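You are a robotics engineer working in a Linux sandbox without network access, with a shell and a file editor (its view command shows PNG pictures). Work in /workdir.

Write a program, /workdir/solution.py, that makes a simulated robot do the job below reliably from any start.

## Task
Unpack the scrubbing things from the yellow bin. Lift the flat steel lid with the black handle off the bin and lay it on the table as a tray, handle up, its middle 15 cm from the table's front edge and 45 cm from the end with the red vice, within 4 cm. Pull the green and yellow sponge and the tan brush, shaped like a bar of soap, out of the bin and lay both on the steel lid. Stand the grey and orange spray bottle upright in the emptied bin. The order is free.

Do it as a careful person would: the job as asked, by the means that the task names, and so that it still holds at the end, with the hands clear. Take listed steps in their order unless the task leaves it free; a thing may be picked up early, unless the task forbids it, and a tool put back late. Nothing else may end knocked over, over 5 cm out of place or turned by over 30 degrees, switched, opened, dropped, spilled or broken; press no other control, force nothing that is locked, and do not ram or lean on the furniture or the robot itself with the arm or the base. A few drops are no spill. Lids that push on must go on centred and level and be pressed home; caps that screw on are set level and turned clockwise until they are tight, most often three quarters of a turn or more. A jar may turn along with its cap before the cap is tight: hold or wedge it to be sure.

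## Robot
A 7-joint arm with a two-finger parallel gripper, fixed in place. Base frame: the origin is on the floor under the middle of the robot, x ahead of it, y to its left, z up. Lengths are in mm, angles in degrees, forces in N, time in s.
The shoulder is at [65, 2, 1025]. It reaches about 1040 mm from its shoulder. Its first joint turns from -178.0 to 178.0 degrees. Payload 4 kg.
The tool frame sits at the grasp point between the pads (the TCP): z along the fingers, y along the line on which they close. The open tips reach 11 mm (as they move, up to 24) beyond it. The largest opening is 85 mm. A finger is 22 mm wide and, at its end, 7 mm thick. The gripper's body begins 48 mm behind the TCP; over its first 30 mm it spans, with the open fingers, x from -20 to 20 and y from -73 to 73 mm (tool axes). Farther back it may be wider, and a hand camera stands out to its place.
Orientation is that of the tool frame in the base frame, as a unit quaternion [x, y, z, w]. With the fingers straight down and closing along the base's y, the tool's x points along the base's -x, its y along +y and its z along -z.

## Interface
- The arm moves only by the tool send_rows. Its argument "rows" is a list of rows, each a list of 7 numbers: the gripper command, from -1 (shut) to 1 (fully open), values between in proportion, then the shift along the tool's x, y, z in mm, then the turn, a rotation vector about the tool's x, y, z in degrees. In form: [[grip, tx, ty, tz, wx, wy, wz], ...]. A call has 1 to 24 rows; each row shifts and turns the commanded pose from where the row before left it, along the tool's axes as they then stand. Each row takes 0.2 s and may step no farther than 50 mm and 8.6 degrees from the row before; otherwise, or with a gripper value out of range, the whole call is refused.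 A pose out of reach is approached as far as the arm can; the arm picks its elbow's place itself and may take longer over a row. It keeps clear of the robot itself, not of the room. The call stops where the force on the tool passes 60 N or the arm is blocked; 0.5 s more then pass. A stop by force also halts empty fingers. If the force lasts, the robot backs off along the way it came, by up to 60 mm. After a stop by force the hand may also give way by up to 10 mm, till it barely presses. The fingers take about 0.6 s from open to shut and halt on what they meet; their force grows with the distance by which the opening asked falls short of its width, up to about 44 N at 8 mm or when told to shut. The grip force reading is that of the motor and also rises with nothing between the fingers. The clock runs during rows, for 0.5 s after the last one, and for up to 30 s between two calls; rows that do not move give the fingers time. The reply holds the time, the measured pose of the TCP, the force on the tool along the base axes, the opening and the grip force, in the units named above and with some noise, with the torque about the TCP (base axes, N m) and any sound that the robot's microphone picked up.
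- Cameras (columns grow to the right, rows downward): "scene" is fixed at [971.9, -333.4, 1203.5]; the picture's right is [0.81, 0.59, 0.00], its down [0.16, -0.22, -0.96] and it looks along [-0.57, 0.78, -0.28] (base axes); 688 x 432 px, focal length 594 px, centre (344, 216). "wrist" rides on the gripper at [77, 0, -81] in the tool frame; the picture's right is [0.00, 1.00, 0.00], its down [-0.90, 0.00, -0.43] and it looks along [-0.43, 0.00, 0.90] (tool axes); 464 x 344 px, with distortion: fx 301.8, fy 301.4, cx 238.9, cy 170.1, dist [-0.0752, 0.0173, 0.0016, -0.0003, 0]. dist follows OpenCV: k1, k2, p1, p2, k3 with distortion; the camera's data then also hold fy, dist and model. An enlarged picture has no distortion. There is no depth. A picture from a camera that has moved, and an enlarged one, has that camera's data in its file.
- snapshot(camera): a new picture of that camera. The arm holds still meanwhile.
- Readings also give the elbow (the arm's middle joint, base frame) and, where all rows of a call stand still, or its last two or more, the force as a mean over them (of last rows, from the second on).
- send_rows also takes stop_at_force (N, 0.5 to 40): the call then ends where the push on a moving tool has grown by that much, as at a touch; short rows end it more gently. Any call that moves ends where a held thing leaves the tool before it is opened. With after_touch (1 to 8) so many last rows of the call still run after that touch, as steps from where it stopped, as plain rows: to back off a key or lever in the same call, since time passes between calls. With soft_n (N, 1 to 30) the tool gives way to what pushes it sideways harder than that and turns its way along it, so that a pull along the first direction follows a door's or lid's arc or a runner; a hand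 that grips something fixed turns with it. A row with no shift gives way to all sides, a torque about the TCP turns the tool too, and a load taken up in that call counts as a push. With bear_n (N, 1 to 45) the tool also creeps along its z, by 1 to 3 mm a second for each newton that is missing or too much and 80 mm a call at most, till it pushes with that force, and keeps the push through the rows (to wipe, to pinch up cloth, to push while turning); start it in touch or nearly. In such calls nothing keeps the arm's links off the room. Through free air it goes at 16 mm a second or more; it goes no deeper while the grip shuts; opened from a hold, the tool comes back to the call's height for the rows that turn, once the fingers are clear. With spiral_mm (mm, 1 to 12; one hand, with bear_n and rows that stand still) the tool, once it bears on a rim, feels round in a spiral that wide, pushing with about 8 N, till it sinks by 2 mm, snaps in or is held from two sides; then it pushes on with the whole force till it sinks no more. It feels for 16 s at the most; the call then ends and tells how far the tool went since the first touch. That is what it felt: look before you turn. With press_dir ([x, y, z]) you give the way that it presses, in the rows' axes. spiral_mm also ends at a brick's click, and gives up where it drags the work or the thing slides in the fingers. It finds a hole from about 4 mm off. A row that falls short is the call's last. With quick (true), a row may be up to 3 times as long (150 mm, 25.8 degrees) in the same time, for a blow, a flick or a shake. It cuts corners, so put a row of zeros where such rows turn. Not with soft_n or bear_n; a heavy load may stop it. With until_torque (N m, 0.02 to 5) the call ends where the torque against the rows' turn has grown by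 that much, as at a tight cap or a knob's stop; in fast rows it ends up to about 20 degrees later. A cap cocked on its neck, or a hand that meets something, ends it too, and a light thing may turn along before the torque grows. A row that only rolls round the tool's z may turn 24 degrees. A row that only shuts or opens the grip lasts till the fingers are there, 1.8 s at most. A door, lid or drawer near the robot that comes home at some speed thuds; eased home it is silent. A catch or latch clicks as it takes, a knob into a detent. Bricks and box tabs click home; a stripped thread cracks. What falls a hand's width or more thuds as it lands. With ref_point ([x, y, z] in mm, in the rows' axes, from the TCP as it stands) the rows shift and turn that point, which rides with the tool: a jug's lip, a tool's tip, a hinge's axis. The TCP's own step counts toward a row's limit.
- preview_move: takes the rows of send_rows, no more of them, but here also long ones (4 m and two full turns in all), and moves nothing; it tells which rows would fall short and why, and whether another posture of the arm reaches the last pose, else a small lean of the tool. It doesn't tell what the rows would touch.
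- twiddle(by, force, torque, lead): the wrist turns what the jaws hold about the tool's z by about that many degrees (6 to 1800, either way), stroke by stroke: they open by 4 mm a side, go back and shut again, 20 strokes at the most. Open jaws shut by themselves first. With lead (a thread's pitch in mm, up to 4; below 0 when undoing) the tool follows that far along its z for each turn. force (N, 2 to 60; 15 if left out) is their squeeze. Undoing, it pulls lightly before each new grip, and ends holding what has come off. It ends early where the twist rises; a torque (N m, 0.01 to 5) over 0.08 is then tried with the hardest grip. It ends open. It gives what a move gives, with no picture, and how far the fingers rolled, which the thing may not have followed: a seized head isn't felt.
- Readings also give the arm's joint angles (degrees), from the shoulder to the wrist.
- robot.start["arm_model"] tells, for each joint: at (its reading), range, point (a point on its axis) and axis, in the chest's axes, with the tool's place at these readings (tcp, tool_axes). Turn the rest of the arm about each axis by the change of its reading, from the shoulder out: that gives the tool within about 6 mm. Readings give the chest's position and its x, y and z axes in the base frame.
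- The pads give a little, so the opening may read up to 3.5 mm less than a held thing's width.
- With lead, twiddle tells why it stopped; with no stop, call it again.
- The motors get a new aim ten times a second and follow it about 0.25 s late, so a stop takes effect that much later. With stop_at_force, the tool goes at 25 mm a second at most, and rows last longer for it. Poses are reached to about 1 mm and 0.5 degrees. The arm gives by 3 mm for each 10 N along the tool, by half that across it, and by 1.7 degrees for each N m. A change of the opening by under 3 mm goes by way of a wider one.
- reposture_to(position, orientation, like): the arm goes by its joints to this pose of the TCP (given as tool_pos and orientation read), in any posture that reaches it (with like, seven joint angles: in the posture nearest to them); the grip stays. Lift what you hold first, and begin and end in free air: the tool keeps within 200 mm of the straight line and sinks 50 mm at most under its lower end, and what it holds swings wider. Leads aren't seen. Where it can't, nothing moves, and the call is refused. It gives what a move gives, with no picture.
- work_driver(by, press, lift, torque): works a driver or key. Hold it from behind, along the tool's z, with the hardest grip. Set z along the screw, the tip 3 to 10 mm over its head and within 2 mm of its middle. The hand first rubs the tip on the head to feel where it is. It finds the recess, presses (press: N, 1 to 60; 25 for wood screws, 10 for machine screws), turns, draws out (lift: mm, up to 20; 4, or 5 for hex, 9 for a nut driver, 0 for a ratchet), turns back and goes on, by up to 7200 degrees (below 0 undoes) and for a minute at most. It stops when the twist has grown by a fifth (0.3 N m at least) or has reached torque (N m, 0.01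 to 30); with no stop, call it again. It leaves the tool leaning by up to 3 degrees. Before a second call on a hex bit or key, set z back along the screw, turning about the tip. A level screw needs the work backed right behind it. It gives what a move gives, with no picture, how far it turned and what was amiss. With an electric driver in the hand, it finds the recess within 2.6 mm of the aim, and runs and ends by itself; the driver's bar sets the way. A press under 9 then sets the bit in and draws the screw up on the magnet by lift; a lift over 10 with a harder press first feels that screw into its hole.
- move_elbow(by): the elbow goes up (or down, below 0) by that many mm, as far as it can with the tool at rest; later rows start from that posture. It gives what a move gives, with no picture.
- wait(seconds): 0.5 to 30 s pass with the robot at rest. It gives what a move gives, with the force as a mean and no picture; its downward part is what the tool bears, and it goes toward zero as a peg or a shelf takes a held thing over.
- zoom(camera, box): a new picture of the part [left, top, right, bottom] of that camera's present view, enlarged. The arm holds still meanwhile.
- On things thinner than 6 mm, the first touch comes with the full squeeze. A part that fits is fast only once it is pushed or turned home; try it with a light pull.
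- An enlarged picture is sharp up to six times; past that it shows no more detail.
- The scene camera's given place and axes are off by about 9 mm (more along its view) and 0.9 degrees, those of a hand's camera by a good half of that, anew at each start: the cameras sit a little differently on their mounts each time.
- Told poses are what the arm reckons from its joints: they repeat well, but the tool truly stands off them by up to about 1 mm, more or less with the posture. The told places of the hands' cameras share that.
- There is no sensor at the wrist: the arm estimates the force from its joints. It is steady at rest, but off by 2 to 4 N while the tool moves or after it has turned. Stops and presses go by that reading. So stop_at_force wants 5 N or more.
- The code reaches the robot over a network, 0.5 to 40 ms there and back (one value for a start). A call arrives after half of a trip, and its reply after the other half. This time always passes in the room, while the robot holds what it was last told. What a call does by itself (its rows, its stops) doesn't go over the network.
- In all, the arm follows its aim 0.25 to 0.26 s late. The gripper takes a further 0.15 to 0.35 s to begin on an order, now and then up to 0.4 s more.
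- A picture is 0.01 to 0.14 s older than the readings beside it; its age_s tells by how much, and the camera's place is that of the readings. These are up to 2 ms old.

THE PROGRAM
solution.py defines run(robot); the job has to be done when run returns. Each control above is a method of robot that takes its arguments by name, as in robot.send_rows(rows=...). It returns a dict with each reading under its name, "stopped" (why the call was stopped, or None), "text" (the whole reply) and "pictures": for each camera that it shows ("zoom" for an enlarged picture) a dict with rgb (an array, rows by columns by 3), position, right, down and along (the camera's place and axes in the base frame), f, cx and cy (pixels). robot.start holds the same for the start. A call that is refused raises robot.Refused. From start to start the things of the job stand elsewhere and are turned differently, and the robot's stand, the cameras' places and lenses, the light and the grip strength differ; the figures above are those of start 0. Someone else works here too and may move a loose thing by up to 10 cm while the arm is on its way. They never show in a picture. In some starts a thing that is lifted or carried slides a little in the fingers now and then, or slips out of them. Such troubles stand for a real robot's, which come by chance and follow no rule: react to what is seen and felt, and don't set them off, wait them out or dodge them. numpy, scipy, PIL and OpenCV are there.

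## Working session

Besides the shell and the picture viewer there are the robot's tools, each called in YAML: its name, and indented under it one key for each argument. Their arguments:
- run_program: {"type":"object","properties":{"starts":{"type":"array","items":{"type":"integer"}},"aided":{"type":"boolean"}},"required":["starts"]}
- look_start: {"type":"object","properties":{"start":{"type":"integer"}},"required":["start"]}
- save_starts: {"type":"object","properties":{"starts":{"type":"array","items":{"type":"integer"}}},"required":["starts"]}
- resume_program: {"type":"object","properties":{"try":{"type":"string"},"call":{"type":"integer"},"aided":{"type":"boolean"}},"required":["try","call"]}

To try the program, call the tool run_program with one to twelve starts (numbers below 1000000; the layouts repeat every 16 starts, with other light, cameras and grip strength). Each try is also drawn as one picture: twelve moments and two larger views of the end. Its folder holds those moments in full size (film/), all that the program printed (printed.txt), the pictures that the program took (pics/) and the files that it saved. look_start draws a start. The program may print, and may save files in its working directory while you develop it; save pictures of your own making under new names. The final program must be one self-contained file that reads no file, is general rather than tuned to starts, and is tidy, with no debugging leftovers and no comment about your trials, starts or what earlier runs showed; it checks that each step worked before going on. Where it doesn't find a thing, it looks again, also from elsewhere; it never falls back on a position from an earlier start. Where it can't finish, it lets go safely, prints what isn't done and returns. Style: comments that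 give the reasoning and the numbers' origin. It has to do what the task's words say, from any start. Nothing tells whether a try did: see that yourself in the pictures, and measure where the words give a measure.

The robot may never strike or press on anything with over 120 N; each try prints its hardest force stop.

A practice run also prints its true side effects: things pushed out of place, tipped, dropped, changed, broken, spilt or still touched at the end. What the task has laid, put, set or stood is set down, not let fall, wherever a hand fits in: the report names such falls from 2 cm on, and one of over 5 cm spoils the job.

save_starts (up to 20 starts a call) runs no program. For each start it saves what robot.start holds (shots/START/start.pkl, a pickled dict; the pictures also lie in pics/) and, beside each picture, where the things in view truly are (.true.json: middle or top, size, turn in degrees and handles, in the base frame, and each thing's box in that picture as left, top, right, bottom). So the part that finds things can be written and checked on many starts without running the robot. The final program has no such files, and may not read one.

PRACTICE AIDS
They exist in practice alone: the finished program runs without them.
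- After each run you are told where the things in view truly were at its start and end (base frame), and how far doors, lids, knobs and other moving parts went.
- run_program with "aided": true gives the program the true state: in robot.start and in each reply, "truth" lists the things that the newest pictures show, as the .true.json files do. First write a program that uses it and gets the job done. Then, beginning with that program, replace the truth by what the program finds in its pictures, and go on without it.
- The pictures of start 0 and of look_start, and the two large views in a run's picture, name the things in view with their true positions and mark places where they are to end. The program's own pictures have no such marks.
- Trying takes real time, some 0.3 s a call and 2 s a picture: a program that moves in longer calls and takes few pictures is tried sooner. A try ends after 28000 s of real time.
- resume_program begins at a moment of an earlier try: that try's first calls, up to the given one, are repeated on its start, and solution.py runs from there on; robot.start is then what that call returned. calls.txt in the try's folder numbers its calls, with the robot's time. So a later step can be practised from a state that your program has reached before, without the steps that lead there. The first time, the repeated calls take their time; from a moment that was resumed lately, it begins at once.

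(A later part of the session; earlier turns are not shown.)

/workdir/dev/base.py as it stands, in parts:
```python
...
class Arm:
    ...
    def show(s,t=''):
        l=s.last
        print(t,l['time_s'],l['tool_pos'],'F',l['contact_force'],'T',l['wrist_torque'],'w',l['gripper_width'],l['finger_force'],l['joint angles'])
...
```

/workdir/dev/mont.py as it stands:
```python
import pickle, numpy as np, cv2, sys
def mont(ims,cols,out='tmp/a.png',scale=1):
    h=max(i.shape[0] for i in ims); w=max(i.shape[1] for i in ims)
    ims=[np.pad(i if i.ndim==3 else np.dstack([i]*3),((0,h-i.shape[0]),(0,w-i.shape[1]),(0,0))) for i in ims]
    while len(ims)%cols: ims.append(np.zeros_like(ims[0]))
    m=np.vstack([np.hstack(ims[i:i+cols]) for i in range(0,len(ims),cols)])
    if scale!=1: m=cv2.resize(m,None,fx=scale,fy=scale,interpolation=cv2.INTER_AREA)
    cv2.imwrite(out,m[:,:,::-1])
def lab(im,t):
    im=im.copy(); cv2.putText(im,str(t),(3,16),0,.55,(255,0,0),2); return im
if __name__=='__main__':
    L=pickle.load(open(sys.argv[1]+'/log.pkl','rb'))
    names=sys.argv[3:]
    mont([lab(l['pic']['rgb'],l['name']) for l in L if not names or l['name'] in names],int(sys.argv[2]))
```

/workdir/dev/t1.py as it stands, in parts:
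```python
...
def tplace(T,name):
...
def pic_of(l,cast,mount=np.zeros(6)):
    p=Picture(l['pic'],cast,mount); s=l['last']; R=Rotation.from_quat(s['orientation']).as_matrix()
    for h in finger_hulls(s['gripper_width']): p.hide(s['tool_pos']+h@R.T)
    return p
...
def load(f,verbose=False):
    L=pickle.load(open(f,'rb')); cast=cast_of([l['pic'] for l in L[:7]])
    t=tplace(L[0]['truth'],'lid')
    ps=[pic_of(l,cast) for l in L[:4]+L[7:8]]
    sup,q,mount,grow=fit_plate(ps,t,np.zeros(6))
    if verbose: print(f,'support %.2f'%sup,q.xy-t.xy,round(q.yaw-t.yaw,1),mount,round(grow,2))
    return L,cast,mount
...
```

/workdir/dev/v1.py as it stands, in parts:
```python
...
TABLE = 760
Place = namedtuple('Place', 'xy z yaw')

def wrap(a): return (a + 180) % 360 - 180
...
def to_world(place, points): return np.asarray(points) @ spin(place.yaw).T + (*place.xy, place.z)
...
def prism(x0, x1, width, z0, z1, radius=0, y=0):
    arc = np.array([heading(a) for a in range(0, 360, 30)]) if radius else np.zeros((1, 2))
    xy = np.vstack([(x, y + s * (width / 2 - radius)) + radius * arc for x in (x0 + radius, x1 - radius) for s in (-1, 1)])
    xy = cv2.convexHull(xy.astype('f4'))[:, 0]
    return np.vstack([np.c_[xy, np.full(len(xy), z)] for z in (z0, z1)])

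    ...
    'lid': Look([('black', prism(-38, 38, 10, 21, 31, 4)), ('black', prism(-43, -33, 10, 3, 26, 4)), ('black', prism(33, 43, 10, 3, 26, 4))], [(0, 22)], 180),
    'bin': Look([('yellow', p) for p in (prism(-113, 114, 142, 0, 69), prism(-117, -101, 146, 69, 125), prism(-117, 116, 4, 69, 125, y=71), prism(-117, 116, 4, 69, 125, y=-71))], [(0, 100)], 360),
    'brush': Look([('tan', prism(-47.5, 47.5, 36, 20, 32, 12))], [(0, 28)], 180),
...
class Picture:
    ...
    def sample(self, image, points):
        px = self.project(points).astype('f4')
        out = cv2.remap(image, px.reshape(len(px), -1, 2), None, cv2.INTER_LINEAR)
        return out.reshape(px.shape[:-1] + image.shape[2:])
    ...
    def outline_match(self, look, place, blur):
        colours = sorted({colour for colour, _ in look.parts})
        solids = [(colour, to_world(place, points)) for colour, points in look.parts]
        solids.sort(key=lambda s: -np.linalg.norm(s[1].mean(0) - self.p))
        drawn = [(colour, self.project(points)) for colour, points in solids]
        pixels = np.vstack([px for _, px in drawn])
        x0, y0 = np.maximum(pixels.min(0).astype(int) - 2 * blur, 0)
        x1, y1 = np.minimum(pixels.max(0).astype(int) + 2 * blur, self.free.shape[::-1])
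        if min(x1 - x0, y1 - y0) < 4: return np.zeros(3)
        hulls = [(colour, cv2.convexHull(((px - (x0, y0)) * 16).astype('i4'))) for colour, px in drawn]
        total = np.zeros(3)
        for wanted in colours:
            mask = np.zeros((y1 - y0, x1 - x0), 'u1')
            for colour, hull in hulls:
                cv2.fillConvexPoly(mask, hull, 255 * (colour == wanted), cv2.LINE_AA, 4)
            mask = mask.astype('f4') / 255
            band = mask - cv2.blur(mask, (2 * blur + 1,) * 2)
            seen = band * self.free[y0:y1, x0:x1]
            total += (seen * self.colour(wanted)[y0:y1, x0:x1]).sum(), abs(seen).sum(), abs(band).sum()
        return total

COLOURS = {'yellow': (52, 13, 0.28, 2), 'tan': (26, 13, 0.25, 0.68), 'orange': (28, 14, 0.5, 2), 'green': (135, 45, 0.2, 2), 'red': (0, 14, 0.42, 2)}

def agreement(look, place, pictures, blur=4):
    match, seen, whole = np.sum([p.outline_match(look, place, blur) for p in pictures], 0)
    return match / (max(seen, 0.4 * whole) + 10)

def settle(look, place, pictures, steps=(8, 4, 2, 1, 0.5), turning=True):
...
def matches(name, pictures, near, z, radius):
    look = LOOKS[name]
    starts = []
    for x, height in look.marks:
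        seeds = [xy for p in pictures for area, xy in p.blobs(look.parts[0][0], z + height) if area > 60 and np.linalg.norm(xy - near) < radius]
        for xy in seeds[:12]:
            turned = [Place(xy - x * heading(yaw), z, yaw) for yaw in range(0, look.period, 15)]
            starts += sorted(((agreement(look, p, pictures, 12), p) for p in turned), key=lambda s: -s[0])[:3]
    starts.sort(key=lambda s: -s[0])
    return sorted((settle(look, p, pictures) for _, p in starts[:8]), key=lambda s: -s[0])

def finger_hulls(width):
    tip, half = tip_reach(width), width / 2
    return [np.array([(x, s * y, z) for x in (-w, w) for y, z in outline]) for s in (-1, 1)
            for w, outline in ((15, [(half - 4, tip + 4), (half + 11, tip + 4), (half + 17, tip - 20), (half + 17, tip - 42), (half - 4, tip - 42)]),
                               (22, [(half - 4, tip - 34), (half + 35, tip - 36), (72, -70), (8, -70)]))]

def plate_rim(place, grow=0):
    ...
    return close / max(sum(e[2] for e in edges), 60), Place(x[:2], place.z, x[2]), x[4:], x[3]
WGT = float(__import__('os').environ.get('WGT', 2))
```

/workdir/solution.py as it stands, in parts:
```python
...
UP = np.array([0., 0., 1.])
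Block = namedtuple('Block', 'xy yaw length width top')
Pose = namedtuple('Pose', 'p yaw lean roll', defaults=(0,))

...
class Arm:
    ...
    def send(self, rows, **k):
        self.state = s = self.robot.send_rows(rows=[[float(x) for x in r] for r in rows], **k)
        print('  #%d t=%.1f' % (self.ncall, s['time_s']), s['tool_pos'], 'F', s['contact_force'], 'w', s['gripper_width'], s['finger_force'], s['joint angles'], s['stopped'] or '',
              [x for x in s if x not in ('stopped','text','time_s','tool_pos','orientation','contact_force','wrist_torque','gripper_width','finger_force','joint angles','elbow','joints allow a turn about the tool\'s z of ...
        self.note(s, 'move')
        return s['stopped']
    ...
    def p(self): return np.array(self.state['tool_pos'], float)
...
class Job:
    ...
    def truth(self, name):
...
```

```bash
cd /workdir; sed -i "s/environ.get('WGT', 2)/environ.get('WGT', 1.3)/" dev/v1.py; python3 dev/t1.py bin look_bin,final,hover_brush,held_bottle 200 12 | awk '{printf "%s %s %s %s %s %s %s %s %s %s\n",$1,$2,$4,$5,$7,$8,$9,$10,$11,$12}'; cp tmp/a.png tmp/b.png;  python3 dev/t1.py brush look_bin,hover_brush,look_tray 100 16 | cut -c5-75
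```

```text
007_start0 look_bin 0.72 [0.58] [ 0.04 -0.28] -0.3 t 0.2
007_start0 hover_brush 0.42 [] [-37.28 61.19] -179.9 t 0.4 
007_start0 look_bin 0.71 [0.58] [ 0.22 -0.14] -0.1 t 0.2
007_start0 look_bin 0.72 [0.57] [-0.31 -0.47] -0.3 t 0.6 
007_start0 held_bottle        
007_start0 final 0.81 [0.6] [-0.26 -1.05] -0.1 t 0.4 
008_start1 look_bin 0.81 [0.72] [1.75 0.49] -0.4 t 0.3 
008_start1 hover_brush 0.40 [0.23] [60.42 51.44] 179.3 t 0.4 
008_start1 look_bin 0.81 [0.72] [1.4 0.29] -0.4 t 0.2 
008_start1 hover_brush 0.47 [0.42] [60.35 52.73] 179.5 t 0.4 
008_start1 look_bin 0.81 [0.72] [1.89 0.56] -0.4 t 0.3 
008_start1 hover_brush 0.45 [0.39] [60.66 52.03] 179.2 t 0.4 
008_start1 look_bin 0.81 [0.73] [0.69 0.42] -0.4 t 0.3 
008_start1 look_bin 0.81 [0.72] [0.58 0.14] -0.4 t 0.5 
008_start1 look_bin 0.81 [0.72] [0.86 0.54] -0.4 t 0.4 
008_start1 look_bin 0.81 [0.73] [0.58 0.63] -0.4 t 0.4 
008_start1 final 0.85 [0.65] [0.62 0.13] -0.3 t 0.5 
008_start2 look_bin 0.62 [0.53] [15.6 14.91] -179.7 t 0.2 
008_start2 hover_brush 0.34 [] [53.7 45.73] 178.8 t 0.4 
008_start2 look_bin 0.59 [0.51] [16.44 15.44] -179.7 t 0.2 
008_start2 look_bin 0.76 [0.62] [-1.03 -0.27] 0.3 t 0.2 
008_start2 look_bin 0.77 [0.61] [-0.85 -0.29] 0.6 t 0.2 
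008_start2 held_bottle 0.37 [0.11] [61.62 54.23] 0.5 t 0.7 
008_start2 final 0.85 [0.64] [-0.82 -0.32] 0.6 t 0.2 
008_start3 look_bin 0.70 [0.54] [-0.13 -0.02] 0.4 t 0.2 
008_start3 hover_brush 0.43 [0.17] [ 51.56 -52.23] -179.9 t 0.6
008_start3 look_bin 0.71 [0.54] [-0.19 0.18] 0.4 t 0.2 
008_start3 look_bin 0.71 [0.55] [-0.14 0.19] 0.2 t 0.2 
008_start3 held_bottle 0.04 [0.04] [ 129.35 -179.86] 177.3 t 0.2
008_start3 final 0.80 [0.59] [0.94 1.12] 0.2 t 0.2 
008_start4 look_bin 0.74 [0.66] [-0.84 0.6 ] -0.4 t 0.2
008_start4 hover_brush 0.41 [] [39.67 66. ] 179.9 t 0.4
008_start4 look_bin 0.74 [0.65] [-0.59 0.72] -0.7 t 0.2 
008_start4 look_bin 0.77 [0.71] [-1.01 -1.07] -0.7 t 0.2 
008_start4 held_bottle 0.14 [0.14] [ 71.76 -53.32] -128.1 t 0.3
008_start4 final 0.81 [0.59] [-0.37 0.27] -0.4 t 0.2 
008_start5 look_bin 0.57 [0.48] [2.24 4.86] -0.3 t 0.2 
008_start5 hover_brush 0.43 [] [-62.48 47.34] 179.6 t 0.4 
008_start5 look_bin 0.56 [0.47] [1.91 5.22] -0.1 t 0.2 
008_start5 look_bin 0.56 [0.47] [2.63 4.52] -0.3 t 0.4 
008_start5 held_bottle        
008_start5 final 0.72 [0.68] [1.37 4.17] -0.6 t 0.5 
008_start6 look_bin 0.78 [0.65] [-0.94 -0.86] -0.4 t 0.2 
008_start6 hover_brush 0.47 [0.31] [72.06 97.27] 0.1 t 0.8 
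008_start6 look_bin 0.64 [0.56] [13.46 18.01] 179.6 t 0.2 
008_start6 look_bin 0.78 [0.64] [-1.28 -1.14] -0.4 t 0.5 
008_start6 held_bottle        
008_start6 final 0.84 [0.64] [-1.44 -1.35] -0.1 t 0.4 
start0 look_tray none
start0 look_bin score 0.80 [] err [-0.74 -0.86] 0.9 t 0.1
start0 hover_brush score 0.62 [0.57] err [-0.1  -1.29] 0.1 t 0.1
start0 look_tray score 0.57 [0.55] err [-2.82 -1.84] 1.2 t 0.1
start0 look_bin none
start0 look_tray score 0.57 [0.53] err [-2.59 -1.89] 1.3 t 0.1
start0 look_bin none
start1 look_tray score 0.50 [] err [-2.8   0.03] -0.4 t 0.1
start1 look_bin score 0.76 [] err [1.25 0.55] 0.2 t 0.1
start1 hover_brush score 0.51 [] err [-11.1  -10.75] -1.7 t 0.1
start1 look_bin score 0.74 [] err [0.2 0. ] 0.1 t 0.0
start1 hover_brush score 0.55 [] err [1.16 1.76] -0.4 t 0.1
start1 look_bin score 0.74 [] err [1.83 1.43] 0.1 t 0.0
start1 hover_brush score 0.55 [] err [1.27 1.95] 0.2 t 0.1
start1 look_bin score 0.73 [] err [0.9  0.45] -0.3 t 0.1
start1 look_tray score 0.43 [0.36] err [-61.84 243.16] 84.9 t 0.2
start1 look_bin score 0.74 [] err [1.83 1.28] -0.4 t 0.1
start1 look_bin score 0.75 [] err [1.66 1.2 ] -0.5 t 0.1
start1 look_bin score 0.74 [] err [0.78 0.76] -0.4 t 0.1
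start2 look_bin score 0.82 [0.13] err [-2.57 -1.02] 0.5 t 0.2
start2 hover_brush score 0.56 [0.3] err [-11.04  -6.94] -0.1 t 0.2
start2 look_bin score 0.77 [] err [ 1.19 -4.79] 0.0 t 0.1
start2 look_tray score 0.47 [0.47] err [ 29.27 188.22] 84.7 t 0.1
start2 look_bin score 0.77 [] err [ 1.06 -4.84] 0.5 t 0.1
start2 look_bin score 0.76 [] err [ 0.93 -5.34] 0.6 t 0.1
start3 look_tray none
start3 look_bin score 0.81 [0.07] err [1.61 0.46] -0.1 t 0.1
start3 hover_brush score 0.60 [0.55] err [0.89 1.05] -0.1 t 0.1
start3 look_bin score 0.75 [0.75] err [146.19 200.97] -81.3 t 0.1
start3 look_tray score 0.52 [0.47] err [139.93 215.66] -87.6 t 0.1
start3 look_bin score 0.74 [0.72] err [ 2.74 -2.58] 1.8 t 0.1
start4 look_tray none
start4 look_bin score 0.78 [0.35] err [0.66 0.44] -0.7 t 0.1
start4 hover_brush score 0.73 [0.53] err [ 145.76 -225.39] 37.4 t 0.2
start4 look_bin score 0.78 [0.5] err [ 2.5  -1.74] 0.5 t 0.1
start4 look_tray score 0.57 [0.44] err [ 28.6  186.59] -89.8 t 0.2
start4 look_bin score 0.77 [0.49] err [ 2.47 -4.62] 0.0 t 0.1
start5 look_tray none
start5 look_bin score 0.81 [] err [0.99 2.98] 0.9 t 0.0
start5 hover_brush score 0.61 [0.57] err [-2.36  1.61] -0.5 t 0.1
start5 look_bin none
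start5 look_tray score 0.57 [0.55] err [-3.43  2.14] 1.2 t 0.1
start5 look_bin none
start6 look_tray score 0.45 [0.42] err [-8.58  4.06] -12.0 t 0.1
start6 look_bin score 0.80 [] err [-0.57 -0.12] -0.1 t 0.1
start6 hover_brush score 0.71 [] err [-0.26 -0.41] 0.0 t 0.1
start6 look_bin score 0.74 [] err [ 0.27 -2.04] -0.8 t 0.1
start6 look_tray score 0.57 [0.49] err [2.02 0.56] -2.5 t 0.1
start6 look_bin score 0.75 [] err [-0.09 -2.94] -0.8 t 0.1
```

View /workdir/tmp/b.png

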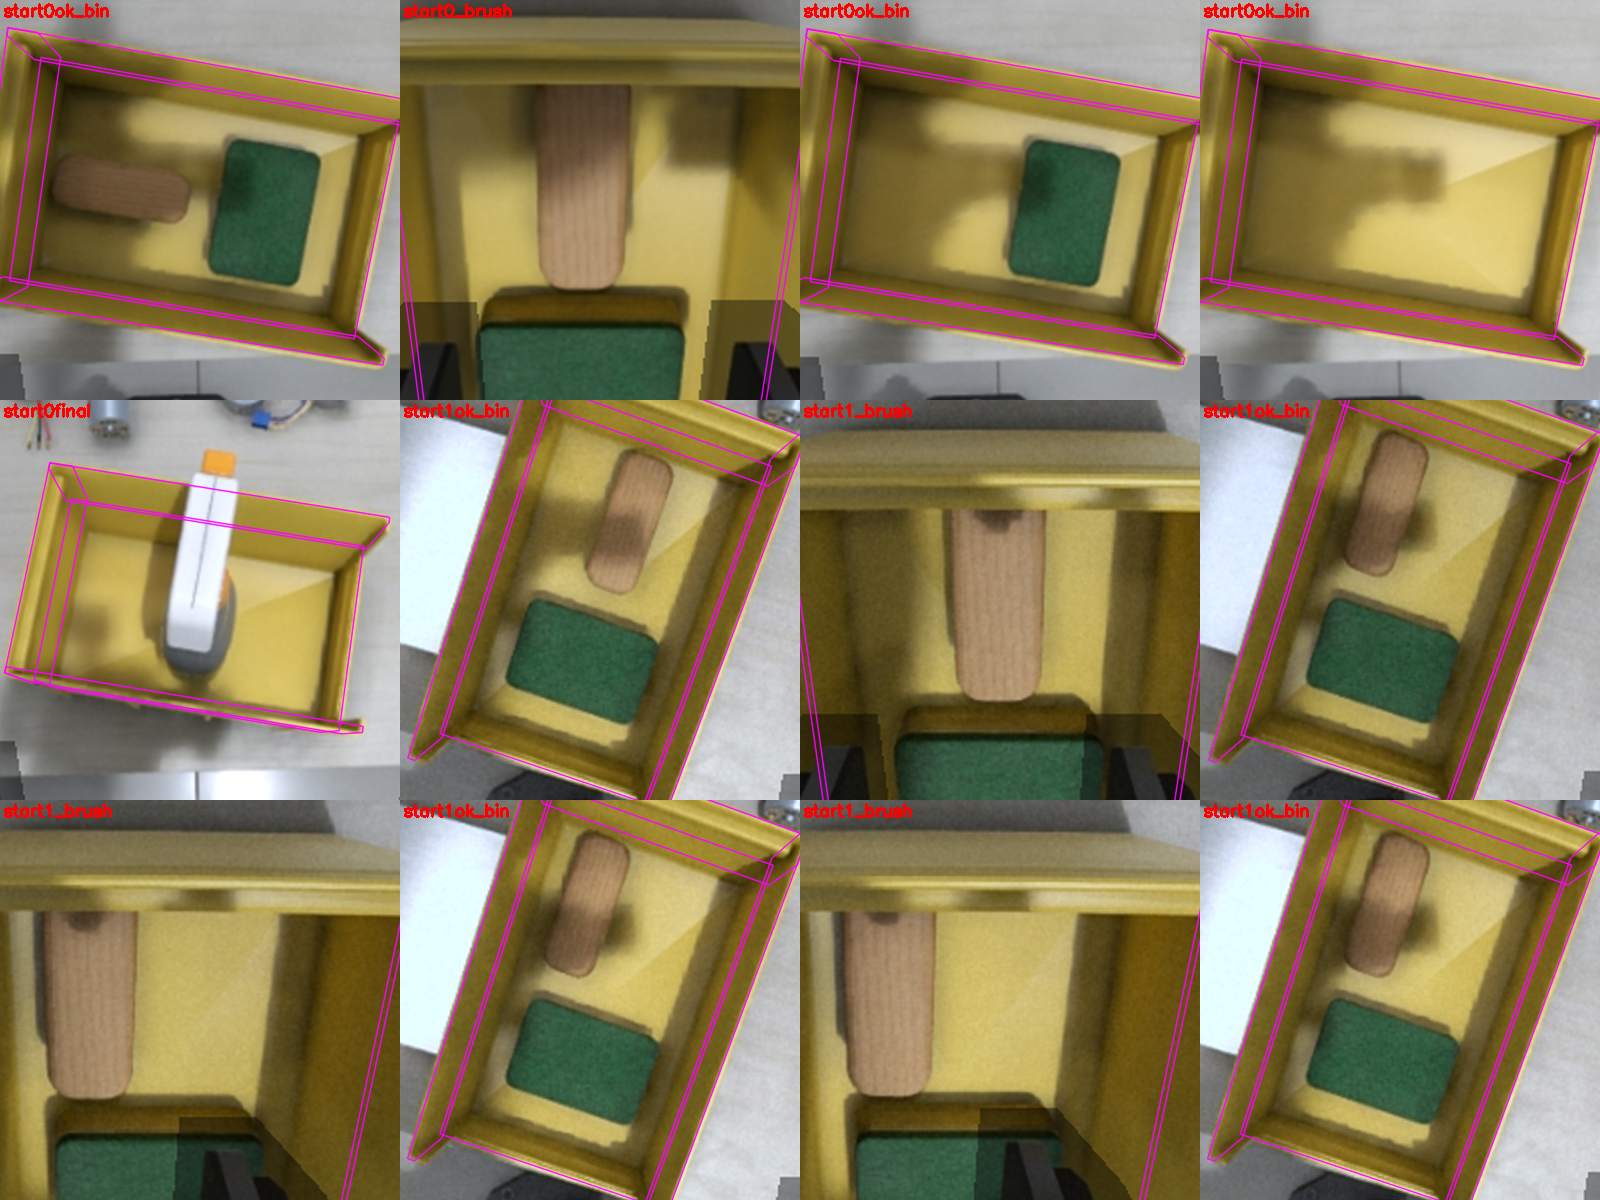

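```bash
cd /workdir; python3 - <<'E'
s=open('dev/v1.py').read()
a=s.index("        pixels = np.vstack([px for _, px in drawn])"); b=s.index("COLOURS = {")
s=s[:a]+'''        pixels = np.vstack([px for _, px in drawn])
        low, high = pixels.min(0).astype(int) - 2 * blur, pixels.max(0).astype(int) + 2 * blur
        hulls = [(colour, cv2.convexHull(((px - low) * 16).astype('i4'))) for colour, px in drawn]
        def crop(image):
            return cv2.warpAffine(image, np.c_[np.eye(2), -low], tuple(high - low), flags=cv2.INTER_NEAREST)
        total, free = np.zeros(3), crop(self.free)
        for wanted in colours:
            mask = np.zeros(free.shape, 'u1')
            for colour, hull in hulls:
                cv2.fillConvexPoly(mask, hull, 255 * (colour == wanted), cv2.LINE_AA, 4)
            mask = mask.astype('f4') / 255
            band = mask - cv2.blur(mask, (2 * blur + 1,) * 2)
            total += (band * free * crop(self.colour(wanted))).sum(), abs(band * free).sum(), abs(band).sum()
        return total

'''+s[b:]
s=s.replace("return match / (max(seen, 0.4 * whole) + 10)","return match / (np.sqrt(seen * whole) + 10)")
a=s.index("    starts.sort("); b=s.index("def finger_hulls")
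s=s[:a]+'''    starts.sort(key=lambda s: -s[0])
    rough = sorted((settle(look, p, pictures, (16, 8, 4)) for _, p in starts[:10]), key=lambda s: -s[0])
    picks = []
    for _, place in rough:
        if all(np.linalg.norm(place.xy - p.xy) > 10 or abs(wrap(place.yaw - p.yaw)) > 15 for p in picks): picks.append(place)
    if name == 'bin': picks[1:1] = [p._replace(yaw=p.yaw + 180) for p in picks[:1]]
    return sorted((settle(look, p, pictures) for p in picks[:4]), key=lambda s: -s[0])

'''+s[b:]
s=s.replace("key=lambda s: -s[0])[:3]","key=lambda s: -s[0])[:4]")
s=s.replace("(prism(-113, 114, 142, 0, 69), prism(-117, -101, 146, 69, 125), prism(-117, 116, 4, 69, 125, y=71), prism(-117, 116, 4, 69, 125, y=-71))","(prism(-113, 115, 144, 0, 69), prism(-118, -101, 148, 69, 125), prism(-118, 117, 4, 69, 125, y=72), prism(-118, 117, 4, 69, 125, y=-72))")
open('dev/v1.py','w').write(s)
E
python3 dev/t1.py bin look_bin,final 200 12 | awk '{printf "%s %s %s %s %s %s %s %s| ",substr($1,10),$4,$5,$7,$8,$9,$10,$12} NR%3==0{print ""}';  python3 dev/t1.py brush look_tray,hover_brush 100 24 | cut -c5-75; cp tmp/a.png tmp/b.png; python3 dev/t1.py sponge look_bin,hover_sponge,look_tray 100 24 | cut -c5-75|grep -v none
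```

```text
0 0.83 [0.73] [-0.15 -0.99] -0.4 t | 0 0.83 [0.72] [-0.43 -1.13] -0.1 t | 0 0.83 [0.72] [-0.49 -1.17] -0.1 t | 
0 0.80 [0.63] [ 0.02 -1.47] 0.1 0.5| 1 0.78 [0.73] [ 1.08 -0.26] -0.4 0.4| 1 0.79 [0.73] [ 0.73 -0.48] -0.5 0.4| 
1 0.79 [0.73] [ 1.27 -0.26] -0.4 0.4| 1 0.78 [0.73] [ 0.01 -0.34] -0.5 0.5| 1 0.79 [0.73] [ 0.25 -0.15] -0.4 0.8| 
1 0.79 [0.73] [ 0.13 -0.15] -0.4 0.8| 1 0.78 [0.73] [-0.12 -0.01] -0.4 t | 1 0.85 [0.66] [ 0.26 -0.21] -0.2 0.9| 
2 0.83 [0.73] [-1.7 -0.95] 0.4 t | 2 0.81 [0.69] [-1.2 -0.79] 0.1 t | 2 0.82 [0.73] [-1.32 -0.65] 0.4 t | 
2 0.83 [0.72] [-1.51 -0.99] 0.4 t | 2 0.87 [0.69] [-0.5 -0.69] 0.1 t | 3 0.80 [0.69] [0.22 0.34] 0.4 t | 
3 0.80 [0.69] [-0.22 0.88] 0.2 t | 3 0.81 [0.7] [-0.07 0.81] 0.2 t | 3 0.78 [0.6] [0.23 1.08] 0.4 t | 
4 0.80 [0.74] [-0.85 -0.01] -0.7 t | 4 0.79 [0.74] [-1.3 -0. ] -0.4 0.3| 4 0.78 [0.74] [-1.68 -1.83] -0.4 t | 
4 0.86 [0.66] [-0.36 0.25] -0.7 t | 5 0.73 [0.62] [1.37 2.93] -0.4 t | 5 0.72 [0.61] [1.32 3.08] -0.2 t | 
5 0.71 [0.6] [1.69 2.68] -0.4 t | 5 0.82 [0.68] [1.05 3.82] -0.2 t | 6 0.81 [0.72] [-1.51 -1.69] -0.3 t | 
6 0.81 [0.71] [-1.73 -1.85] -0.3 t | 6 0.79 [0.71] [-1.94 -1.9 ] -0.3 0.7| 6 0.85 [0.68] [-1.14 -0.95] -0.3 t | 
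start0 look_tray none
start0 hover_brush score 0.62 [] err [-0.08 -1.28] 0.3 t 0.1
start0 look_tray score 0.55 [0.36] err [ 0.82 -2.43] 3.2 t 0.3
start0 look_tray score 0.57 [0.35] err [-2.6  -1.93] 0.8 t 0.3
start1 look_tray score 0.44 [] err [-2.75  0.6 ] -0.3 t 0.1
start1 hover_brush score 0.51 [] err [-11.1  -10.75] -1.7 t 0.1
start1 hover_brush score 0.50 [] err [-11.95 -11.3 ] 1.4 t 0.1
start1 hover_brush score 0.50 [] err [-13.22 -11.08] -1.1 t 0.1
start1 look_tray score 0.34 [0.28] err [-64.47 241.16] -87.9 t 0.4
start2 hover_brush score 0.56 [0.3] err [-10.94  -7.06] 0.3 t 0.4
start2 look_tray score 0.47 [0.33] err [-1.22 -1.61] 1.7 t 0.3
start3 look_tray none
start3 hover_brush score 0.60 [0.55] err [0.77 0.91] -0.3 t 0.3
start3 look_tray score 0.47 [0.29] err [ 1.06 -2.86] -3.2 t 0.2
start4 look_tray none
start4 hover_brush score 0.53 [0.51] err [-1.39 -0.04] -0.3 t 0.2
start4 look_tray score 0.44 [0.34] err [-0.43 -3.01] 1.4 t 0.2
start5 look_tray none
start5 hover_brush score 0.61 [] err [-2.38  1.6 ] -0.3 t 0.1
start5 look_tray score 0.55 [0.3] err [-0.96  2.61] 3.8 t 0.2
start6 look_tray score 0.40 [0.32] err [-16.15  27.39] -63.6 t 0.1
start6 hover_brush score 0.71 [] err [0.6  0.81] 0.1 t 0.1
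start6 look_tray score 0.56 [0.33] err [-1.66 -1.34] -3.2 t 0.2
start0 look_bin score 0.95 [] err [-0.71 -0.8 ] -0.8 t 0.1
start0 look_bin score 0.95 [] err [-0.8  -0.97] -0.1 t 0.1
start0 hover_sponge score 0.67 [] err [-0.97  0.18] -0.2 t 0.1
start0 look_tray score 0.83 [] err [ 0.21 -0.49] -0.2 t 0.1
start0 look_bin score 0.85 [] err [-1.74  0.14] 0.2 t 0.0
start1 look_bin score 0.96 [] err [2.6  0.64] -0.4 t 0.1
start1 look_bin score 0.96 [] err [2.53 0.37] -0.4 t 0.1
start1 look_bin score 0.96 [] err [2.87 0.4 ] -0.2 t 0.1
start1 look_bin score 0.96 [] err [1.89 0.1 ] -0.8 t 0.1
start1 hover_sponge score 0.88 [] err [ 0.91 -1.72] -0.8 t 0.1
start1 look_tray score 0.90 [] err [2.39 0.93] -0.3 t 0.1
start1 look_bin score 0.75 [] err [2.82 1.05] -0.5 t 0.1
start1 look_bin score 0.71 [] err [3.08 0.83] -0.2 t 0.1
start1 look_bin score 0.72 [] err [2.57 1.04] -0.2 t 0.1
start2 look_bin score 0.96 [] err [-0.87  0.21] 0.2 t 0.0
start2 look_bin score 0.97 [] err [-0.39  0.22] 0.8 t 0.1
start2 hover_sponge score 0.82 [] err [0.6  0.07] 1.4 t 0.1
start2 look_tray score 0.89 [] err [0.  0.4] -0.5 t 0.1
start3 look_tray score 0.44 [0.13] err [ 2.09 -1.25] 0.5 t 0.1
start3 look_bin score 0.96 [] err [ 0.66 -0.43] 0.4 t 0.1
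start3 look_bin score 0.96 [] err [ 0.22 -0.23] -0.1 t 0.1
start3 hover_sponge score 0.72 [] err [0.87 0.05] -0.1 t 0.1
start3 look_tray score 0.87 [] err [ 1.18 -0.3 ] -0.2 t 0.1
start4 look_bin score 0.96 [] err [0.47 1.02] -0.5 t 0.1
start4 look_bin score 0.96 [] err [0.21 1.25] -0.5 t 0.1
start4 hover_sponge score 0.84 [] err [-0.55  1.68] -0.1 t 0.1
start4 look_tray score 0.86 [] err [-0.41  0.16] 0.1 t 0.1
start5 look_bin score 0.93 [] err [0.9 2.9] 0.3 t 0.1
start5 look_bin score 0.91 [] err [1.16 3.05] 0.3 t 0.1
start5 hover_sponge score 0.62 [] err [1.69 3.61] 1.5 t 0.1
start5 look_tray score 0.80 [] err [0.49 3.23] 0.1 t 0.1
start5 look_bin score 0.79 [] err [-0.39  5.29] -1.0 t 0.1
start6 look_tray score 0.29 [0.27] err [ 23.08 -18.74] -0.7 t 0.1
start6 look_bin score 0.96 [] err [-0.75  0.92] -0.0 t 0.1
start6 look_bin score 0.96 [] err [-0.57  0.56] -0.0 t 0.1
start6 hover_sponge score 0.81 [] err [-0.33 -0.83] -0.0 t 0.1
start6 look_tray score 0.83 [] err [-0.66  0.93] -0.1 t 0.1
start6 look_bin score 0.92 [] err [-0.11  0.2 ] -0.1 t 0.1
```

View /workdir/tmp/b.png

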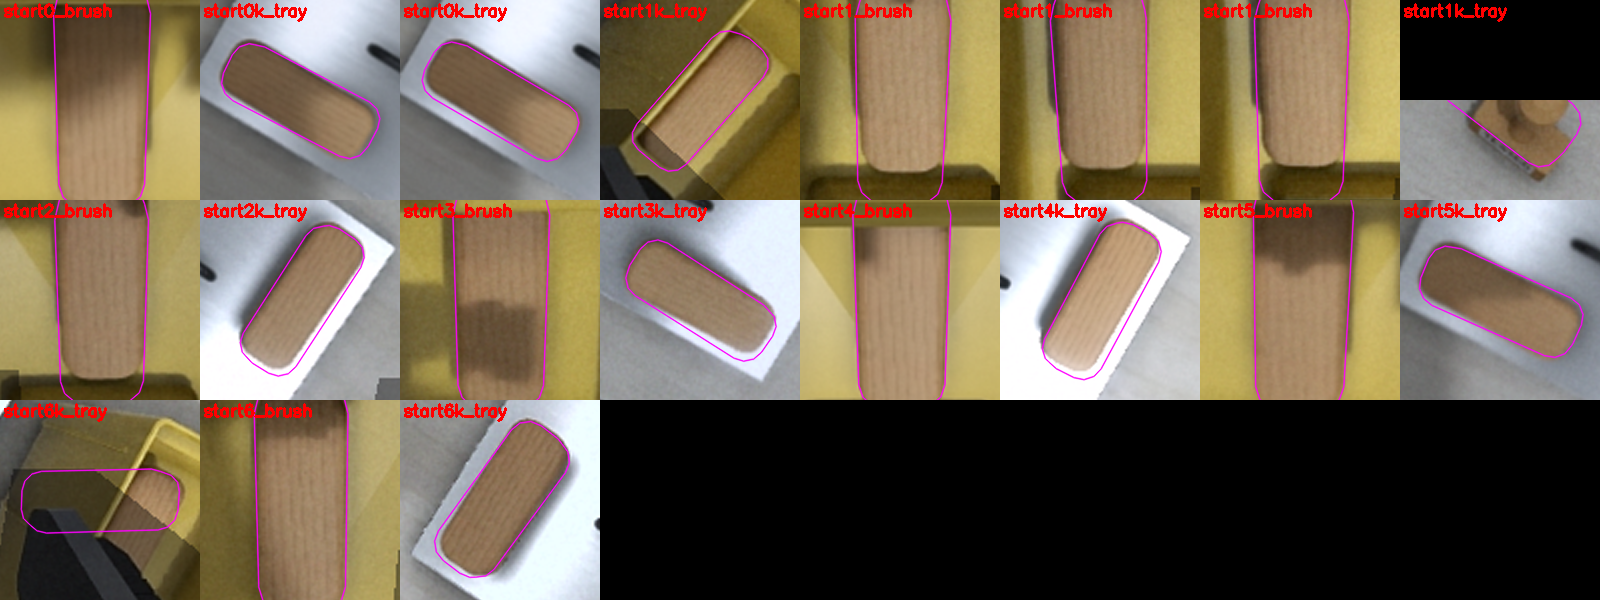

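```bash
cd /workdir; cat > tmp/col2.py <<'E'
import sys; sys.path.insert(0,'dev')
from t1 import *
rng=np.random.default_rng(0)
def pts(x0,x1,w,z): return np.c_[rng.uniform(x0,x1,300),rng.uniform(-w,w,300),np.full(300,z)][:,None]
for f in sorted(glob.glob('runs/00[78]_*/log.pkl')):
    L,cast,mount=load(f); out=[]
    def st(view,k,name,P):
        l=[l for l in L if l['name']==view]
        if not l: out.append(' '*27); return
        l=l[k]; p=pic_of(l,cast,mount); t=tplace(l['truth'],name)
        hsv=cv2.cvtColor(p.sample(cv2.GaussianBlur(p.rgb,(0,0),.8),to_world(t,P)),cv2.COLOR_RGB2HSV)[:,0]
        q=np.percentile(hsv,[3,97],axis=0); out.append('%s H%3.0f-%3.0f S%.2f-%.2f'%(name[:3],q[0,0],q[1,0],q[0,1],q[1,1]))
    st('look_bin',0,'brush',pts(-35,35,11,34)); st('look_tray',-1,'brush',pts(-35,35,11,34)); st('final',0,'bin',np.vstack([pts(-110,-60,66,124),pts(70,105,60,60)]))
    st('look_bin',-1,'bin',pts(-110,100,66,70));st('look_bin',0,'sponge',pts(-35,35,22,32)); st('bottle0',0,'bottle',pts(46,53,5,220))
    print(f[9:15],' | '.join(out))
E
python3 tmp/col2.py
```

```text
start0 bru H 30- 32 S0.47-0.53 | bru H 29- 33 S0.37-0.43 | bin H 43- 48 S0.45-0.79 | bin H 44- 48 S0.31-0.78 | spo H132-142 S0.41-0.50 | bot H 35- 36 S0.68-0.72
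start1 bru H 29- 34 S0.38-0.49 | bru H 35- 48 S0.41-0.66 | bin H 43- 49 S0.50-0.77 | bin H 32- 50 S0.38-0.81 | spo H138-142 S0.40-0.49 | bot H 36- 38 S0.64-0.71
start2 bru H 29- 32 S0.39-0.45 | bru H 29- 32 S0.28-0.38 | bin H 35-218 S0.10-0.78 | bin H 44- 48 S0.37-0.80 | spo H139-145 S0.42-0.52 | bot H 33- 35 S0.68-0.77
start3 bru H 30- 33 S0.37-0.41 | bru H 29- 33 S0.28-0.37 | bin H 42- 49 S0.54-0.85 | bin H 44- 48 S0.36-0.84 | spo H124-140 S0.39-0.53 | bot H 33- 35 S0.63-0.75
start4 bru H 30- 33 S0.37-0.45 | bru H 28- 32 S0.25-0.37 | bin H 36-221 S0.10-0.78 | bin H 44- 48 S0.34-0.80 | spo H141-145 S0.41-0.50 | bot H 34- 35 S0.63-0.75
start5 bru H 29- 32 S0.46-0.53 | bru H 29- 32 S0.37-0.43 | bin H 33- 48 S0.48-0.83 | bin H 43- 48 S0.33-0.81 | spo H136-142 S0.40-0.49 | bot H 12-341 S0.03-0.73
start6 bru H 30- 33 S0.41-0.47 | bru H 28- 31 S0.38-0.42 | bin H 38-218 S0.09-0.78 | bin H 44- 48 S0.37-0.78 | spo H138-144 S0.40-0.50 | bot H 34- 36 S0.67-0.75
```

```bash
cd /workdir; cat > dev/main.py <<'E'
"""Unpack the yellow bin: lid onto the table, brush and sponge onto the lid, bottle into the bin.

The work goes in rounds.  Each round looks at the things afresh and moves the first one that
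is not where it belongs, so the same look checks the step before and notices whatever has
slipped or been moved.  Lengths are in mm, angles in degrees, forces in N.
"""
from collections import Counter, namedtuple
from itertools import product

import cv2
import numpy as np
from scipy.optimize import least_squares
from scipy.spatial.transform import Rotation

UP = np.array([0., 0., 1.])
TABLE = 760                      # height of the table top
RIM, FLOOR = 125, 4              # heights of the bin's rim and of its inner floor
FROM_FRONT, FROM_END = 150, 450  # where the task wants the lid's middle

# Where a thing stands: its origin on the plan, the height of its foot, the heading of its x axis.
Place = namedtuple('Place', 'xy z yaw')
# A tool pose: the TCP, the heading of the tool's x, the fingers' lean toward it, their roll about it.
Pose = namedtuple('Pose', 'p yaw lean roll', defaults=(0,))
# An obstacle: an upright column on a rectangle.
Block = namedtuple('Block', 'xy yaw length width top')


class Setback(Exception):
    """A step did not go as planned; the things have to be looked at again."""


# ---------------------------------------------------------------- geometry

def wrap(angle):
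    return (angle + 180) % 360 - 180


def heading(angle):
    return np.array([np.cos(np.radians(angle)), np.sin(np.radians(angle))])


def bearing(vector):
    return np.degrees(np.arctan2(vector[1], vector[0]))


def distance(a, b):
    return np.linalg.norm(np.subtract(a, b))


def spin(yaw):
    c, s = heading(yaw)
    return np.array([[c, -s, 0], [s, c, 0], [0, 0, 1]])


def to_world(place, points):
    return np.asarray(points) @ spin(place.yaw).T + (*place.xy, place.z)


def to_local(place, points):
    return (np.asarray(points) - (*place.xy, place.z)) @ spin(place.yaw)


def tool_axes(pose):
    return Rotation.from_euler('ZXY', [pose.yaw, 180 + pose.roll, pose.lean], degrees=True).as_matrix()


def on_tool(pose, points):
    return pose.p + points @ tool_axes(pose).T


def raised(pose, by):
    return pose._replace(p=pose.p + by * UP)


def polyline(corners, step=6):
    corners = np.array(corners, float)
    return np.vstack([np.linspace(a, b, int(distance(a, b) / step) + 2) for a, b in zip(corners, corners[1:])])


def prism(x0, x1, width, z0, z1, radius=0, y=0):
    """The corners of an upright box whose standing edges are rounded."""
    arc = radius * np.array([heading(a) for a in range(0, 360, 30)])
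    plan = np.vstack([(x, y + side * (width / 2 - radius)) + arc
                      for x in (x0 + radius, x1 - radius) for side in (-1, 1)])
    plan = cv2.convexHull(plan.astype('f4'))[:, 0]
    return np.vstack([np.c_[plan, np.full(len(plan), z)] for z in (z0, z1)])


def gaps(points, block):
    """How far each point is from the block; below 0 inside it."""
    out = abs((points[..., :2] - block.xy) @ spin(block.yaw)[:2, :2]) - (block.length / 2, block.width / 2)
    x, y, z = out[..., 0], out[..., 1], points[..., 2] - block.top
    outside = np.sqrt(np.maximum(x, 0) ** 2 + np.maximum(y, 0) ** 2 + np.maximum(z, 0) ** 2)
    return outside + np.minimum(np.maximum(np.maximum(x, y), z), 0)


def clearances(points, blocks):
    return np.array([gaps(points, block).min() for block in blocks] or [1e3])


# ---------------------------------------------------------------- the things and the hand

# size:    length, width and height of what it stands on and takes up
# columns: its solid parts, as (x, y, length, width, height)
# parts:   its coloured parts, as convex solids; the first colour is the one to search for
# marks:   (x, z) of the spots of that colour, from which a search starts
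# period:  the turn after which it looks the same
# sure:    the outline agreement (1 is perfect) from which a match is believed
# All sizes are the things' own, in their own axes.
Thing = namedtuple('Thing', 'size columns parts marks period sure')
THINGS = {
    'lid': Thing((262, 168, 3), [(0, 0, 262, 168, 3), (0, 0, 86, 10, 31)],
                 [('black', prism(-38, 38, 9, 22, 30, 4)), ('black', prism(-44, -34, 9, 3, 25, 4)),
                  ('black', prism(34, 44, 9, 3, 25, 4))], [(0, 22)], 180, 0.6),
    # x points to the low front wall; the back wall has a ledge that juts inward.
    'bin': Thing((235, 150, RIM), [(0, 73, 235, 4, RIM), (0, -73, 235, 4, RIM), (114, 68, 5, 14, RIM),
                                   (114, -68, 5, 14, RIM), (-109, 0, 17, 150, RIM), (114, 0, 7, 150, 69)],
                 [('yellow', prism(-113, 115, 144, 0, 69)), ('yellow', prism(-118, -101, 148, 69, RIM)),
                  ('yellow', prism(-118, 117, 4, 69, RIM, y=72)), ('yellow', prism(-118, 117, 4, 69, RIM, y=-72))],
                 [(0, 100)], 360, 0.5),
    'brush': Thing((95, 36, 34), [(0, 0, 95, 36, 34)], [('tan', prism(-47, 47, 35, 20, 32, 12))],
                   [(0, 28)], 180, 0.5),
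    'sponge': Thing((90, 60, 32), [(0, 0, 90, 60, 32)], [('green', prism(-45, 45, 60, 25, 31, 8))],
                    [(0, 28)], 180, 0.5),
    # The origin is on the neck's axis and x points along the nozzle.  Parts: collar, nozzle,
    # trigger, head, shoulder.
    'bottle': Thing((86, 52, 225), [(0, 0, 86, 52, 125), (9, 0, 96, 34, 225)],
                    [('orange', prism(-17, 17, 34, 163, 183, 16)), ('orange', prism(42, 56, 17, 203, 221)),
                     ('orange', prism(35, 43, 10, 160, 196)),
                     ('white', np.vstack([prism(-38, 30, 24, 195, 212, 3), prism(-28, 42, 24, 203, 224, 3)])),
                     ('grey', np.vstack([prism(-41, 41, 51, 73, 88, 25), prism(-14, 14, 28, 140, 145, 13)]))],
                    [(49, 215), (0, 173)], 360, 0.25),
}
# How each is held: the opening on the way to it, the opening asked when shut, the least and the most that the
# opening reads with it in the grip.  The pads give by up to 3.5 mm, and the sponge is squeezed by a quarter.
Grip = namedtuple('Grip', 'open shut least most')
GRIPS = {'lid': Grip(45, 0, 4, 14), 'brush': Grip(50, 0, 28, 41), 'sponge': Grip(70, 45, 45.5, 63),
         'bottle': Grip(70, 0, 19, 36)}


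def columns(name, place):
    return [Block(to_world(place, (x, y, 0))[:2], place.yaw, length, width, place.z + height)
            for x, y, length, width, height in THINGS[name].columns]


def footprint(name, place):
    x, y = np.array(THINGS[name].size[:2]) / 2
    return to_world(place, polyline([(x, y, 0), (x, -y, 0), (-x, -y, 0), (-x, y, 0), (x, y, 0)], 10))


def inset(points, name, place):
    """How far the outermost of the points lies inside that thing's outline on the plan."""
    return (np.array(THINGS[name].size[:2]) / 2 - abs(to_local(place, points)[..., :2])).min()


def tip_reach(opening):
    """The tips stand 11 mm past the TCP when open and swing out to 24 mm as they shut."""
    return 24 - 13 * (opening / 85) ** 2.4


def hand_points(opening):
    """Points on the hand's skin, in tool axes: fingers, knuckles, camera and other fittings, wrist."""
    tip, half = tip_reach(opening), opening / 2
    finger = polyline([(half, tip), (half + 7, tip), (half + 13, tip - 20), (half + 13, tip - 36)])
    knuckles = polyline([(half + 13, tip - 36), (half + 31, tip - 42), (68, -78), (68, -88)])
    fittings = [(13, [(38, -112), (66, -91), (90, -80), (99, -104)]), (18, [(-36, -82), (-56, -82), (-56, -122)]),
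                (45, [(38, -140), (76, -140), (76, -165)])]
    points = [(x, y, z) for x in (-11, 0, 11) for y, z in finger]
    points += [(x, y, z) for x in (-18, 0, 18) for y, z in knuckles]
    points += [(x, y, z) for y, outline in fittings for x, z in polyline(outline)]
    points += [(*heading(a) * (39 if z > -170 else 47), z) for z in range(-100, -320, -35) for a in range(0, 181, 30)]
    return np.vstack([points, np.multiply(points, (1, -1, 1))])


def finger_solids(opening):
    """Convex solids that enclose, with 4 mm to spare, what the wrist camera sees of the fingers."""
    tip, half = tip_reach(opening) + 4, opening / 2 - 4
    finger = [(half, tip), (half + 15, tip), (half + 21, tip - 24), (half + 21, tip - 46), (half, tip - 46)]
    knuckle = [(half, tip - 38), (half + 39, tip - 40), (72, -70), (8, -70)]
    return [np.array([(x, side * y, z) for x in (-depth, depth) for y, z in outline])
            for side in (-1, 1) for depth, outline in ((15, finger), (22, knuckle))]


# ---------------------------------------------------------------- seeing

# Hue, its spread, least and most saturation, once the table top is balanced to grey.  The brush
# has a hue of about 31, the bottle's plastic 35 and the bin 46; the limits lie halfway between.
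COLOURS = {'yellow': (54, 15.5, 0.2, 2), 'tan': (26, 12, 0.16, 0.64), 'orange': (28, 13, 0.42, 2),
           'green': (135, 45, 0.2, 2), 'red': (0, 14, 0.42, 2)}


def colour_cast(shots):
    """The tint of the pale wooden top: the warmer half of the well exposed pixels."""
    pixels = np.vstack([shot['rgb'][::4, ::4].reshape(-1, 3) for shot in shots]).astype(float)
    pixels = pixels[(pixels.min(1) > 50) & (pixels.max(1) < 245)]
    tints = pixels / pixels[:, 1:2]
    warmth = tints[:, 0] - tints[:, 2]
    return np.median(tints[warmth >= np.median(warmth)], axis=0)


class Picture:
    """A picture with its camera's geometry, and a mask of the pixels that show the work freely."""

    def __init__(self, shot, cast, mount=np.zeros(6)):
        self.rgb = (shot['rgb'] / cast / 255).astype('f4')
        self.glare = (shot['rgb'].min(2) - 240.) / 8
        self.told = np.array(shot['position']), np.array([shot['right'], shot['down'], shot['along']]).T
        self.lens = np.array([[shot['f'], 0, shot['cx']], [0, shot.get('fy', shot['f']), shot['cy']], [0, 0, 1.]])
        self.dist = np.array(shot.get('dist', np.zeros(5)), float)
        self.free = np.ones(self.rgb.shape[:2], 'f4')
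        self.maps = {}
        self.remount(mount)

    def remount(self, mount):
        """Correct the told camera pose by a shift and a turn in the camera's own axes."""
        p, axes = self.told
        self.p = p + axes @ mount[:3]
        self.axes = axes @ Rotation.from_rotvec(mount[3:], degrees=True).as_matrix()

    def project(self, points):
        q = (points - self.p) @ self.axes
        # The lens model holds near the picture only; points far off it are just kept outside.
        x, y = (np.clip(q[..., i] / np.maximum(q[..., 2], 1), -1.6, 1.6) for i in (0, 1))
        k1, k2, p1, p2, k3 = self.dist
        r = x * x + y * y
        gain = 1 + r * (k1 + r * (k2 + r * k3)) + 2 * (p1 * y + p2 * x)
        return np.stack([x * gain + p2 * r, y * gain + p1 * r], -1) * self.lens.diagonal()[:2] + self.lens[:2, 2]

    def on_level(self, pixels, z):
        """Where the pixels' rays come down to that height."""
        flat = cv2.undistortPoints(np.array(pixels, float).reshape(-1, 1, 2), self.lens, self.dist)[:, 0]
        rays = np.c_[flat, np.ones(len(flat))] @ self.axes.T
        return self.p + rays * (z - self.p[2]) / np.minimum(rays[:, 2:], -1e-3)

    def sample(self, image, grid):
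        return cv2.remap(image, self.project(grid).astype('f4'), None, cv2.INTER_LINEAR)

    def hide(self, solid):
        cv2.fillConvexPoly(self.free, cv2.convexHull(self.project(solid).astype('i4')), 0)

    def hide_outside(self, bin_place):
        """Keep only what is seen through the bin's top, or over its low front wall."""
        if self.p[2] > bin_place.z + RIM + 5:
            pixels = np.indices(self.free.shape)[::-1].reshape(2, -1).T
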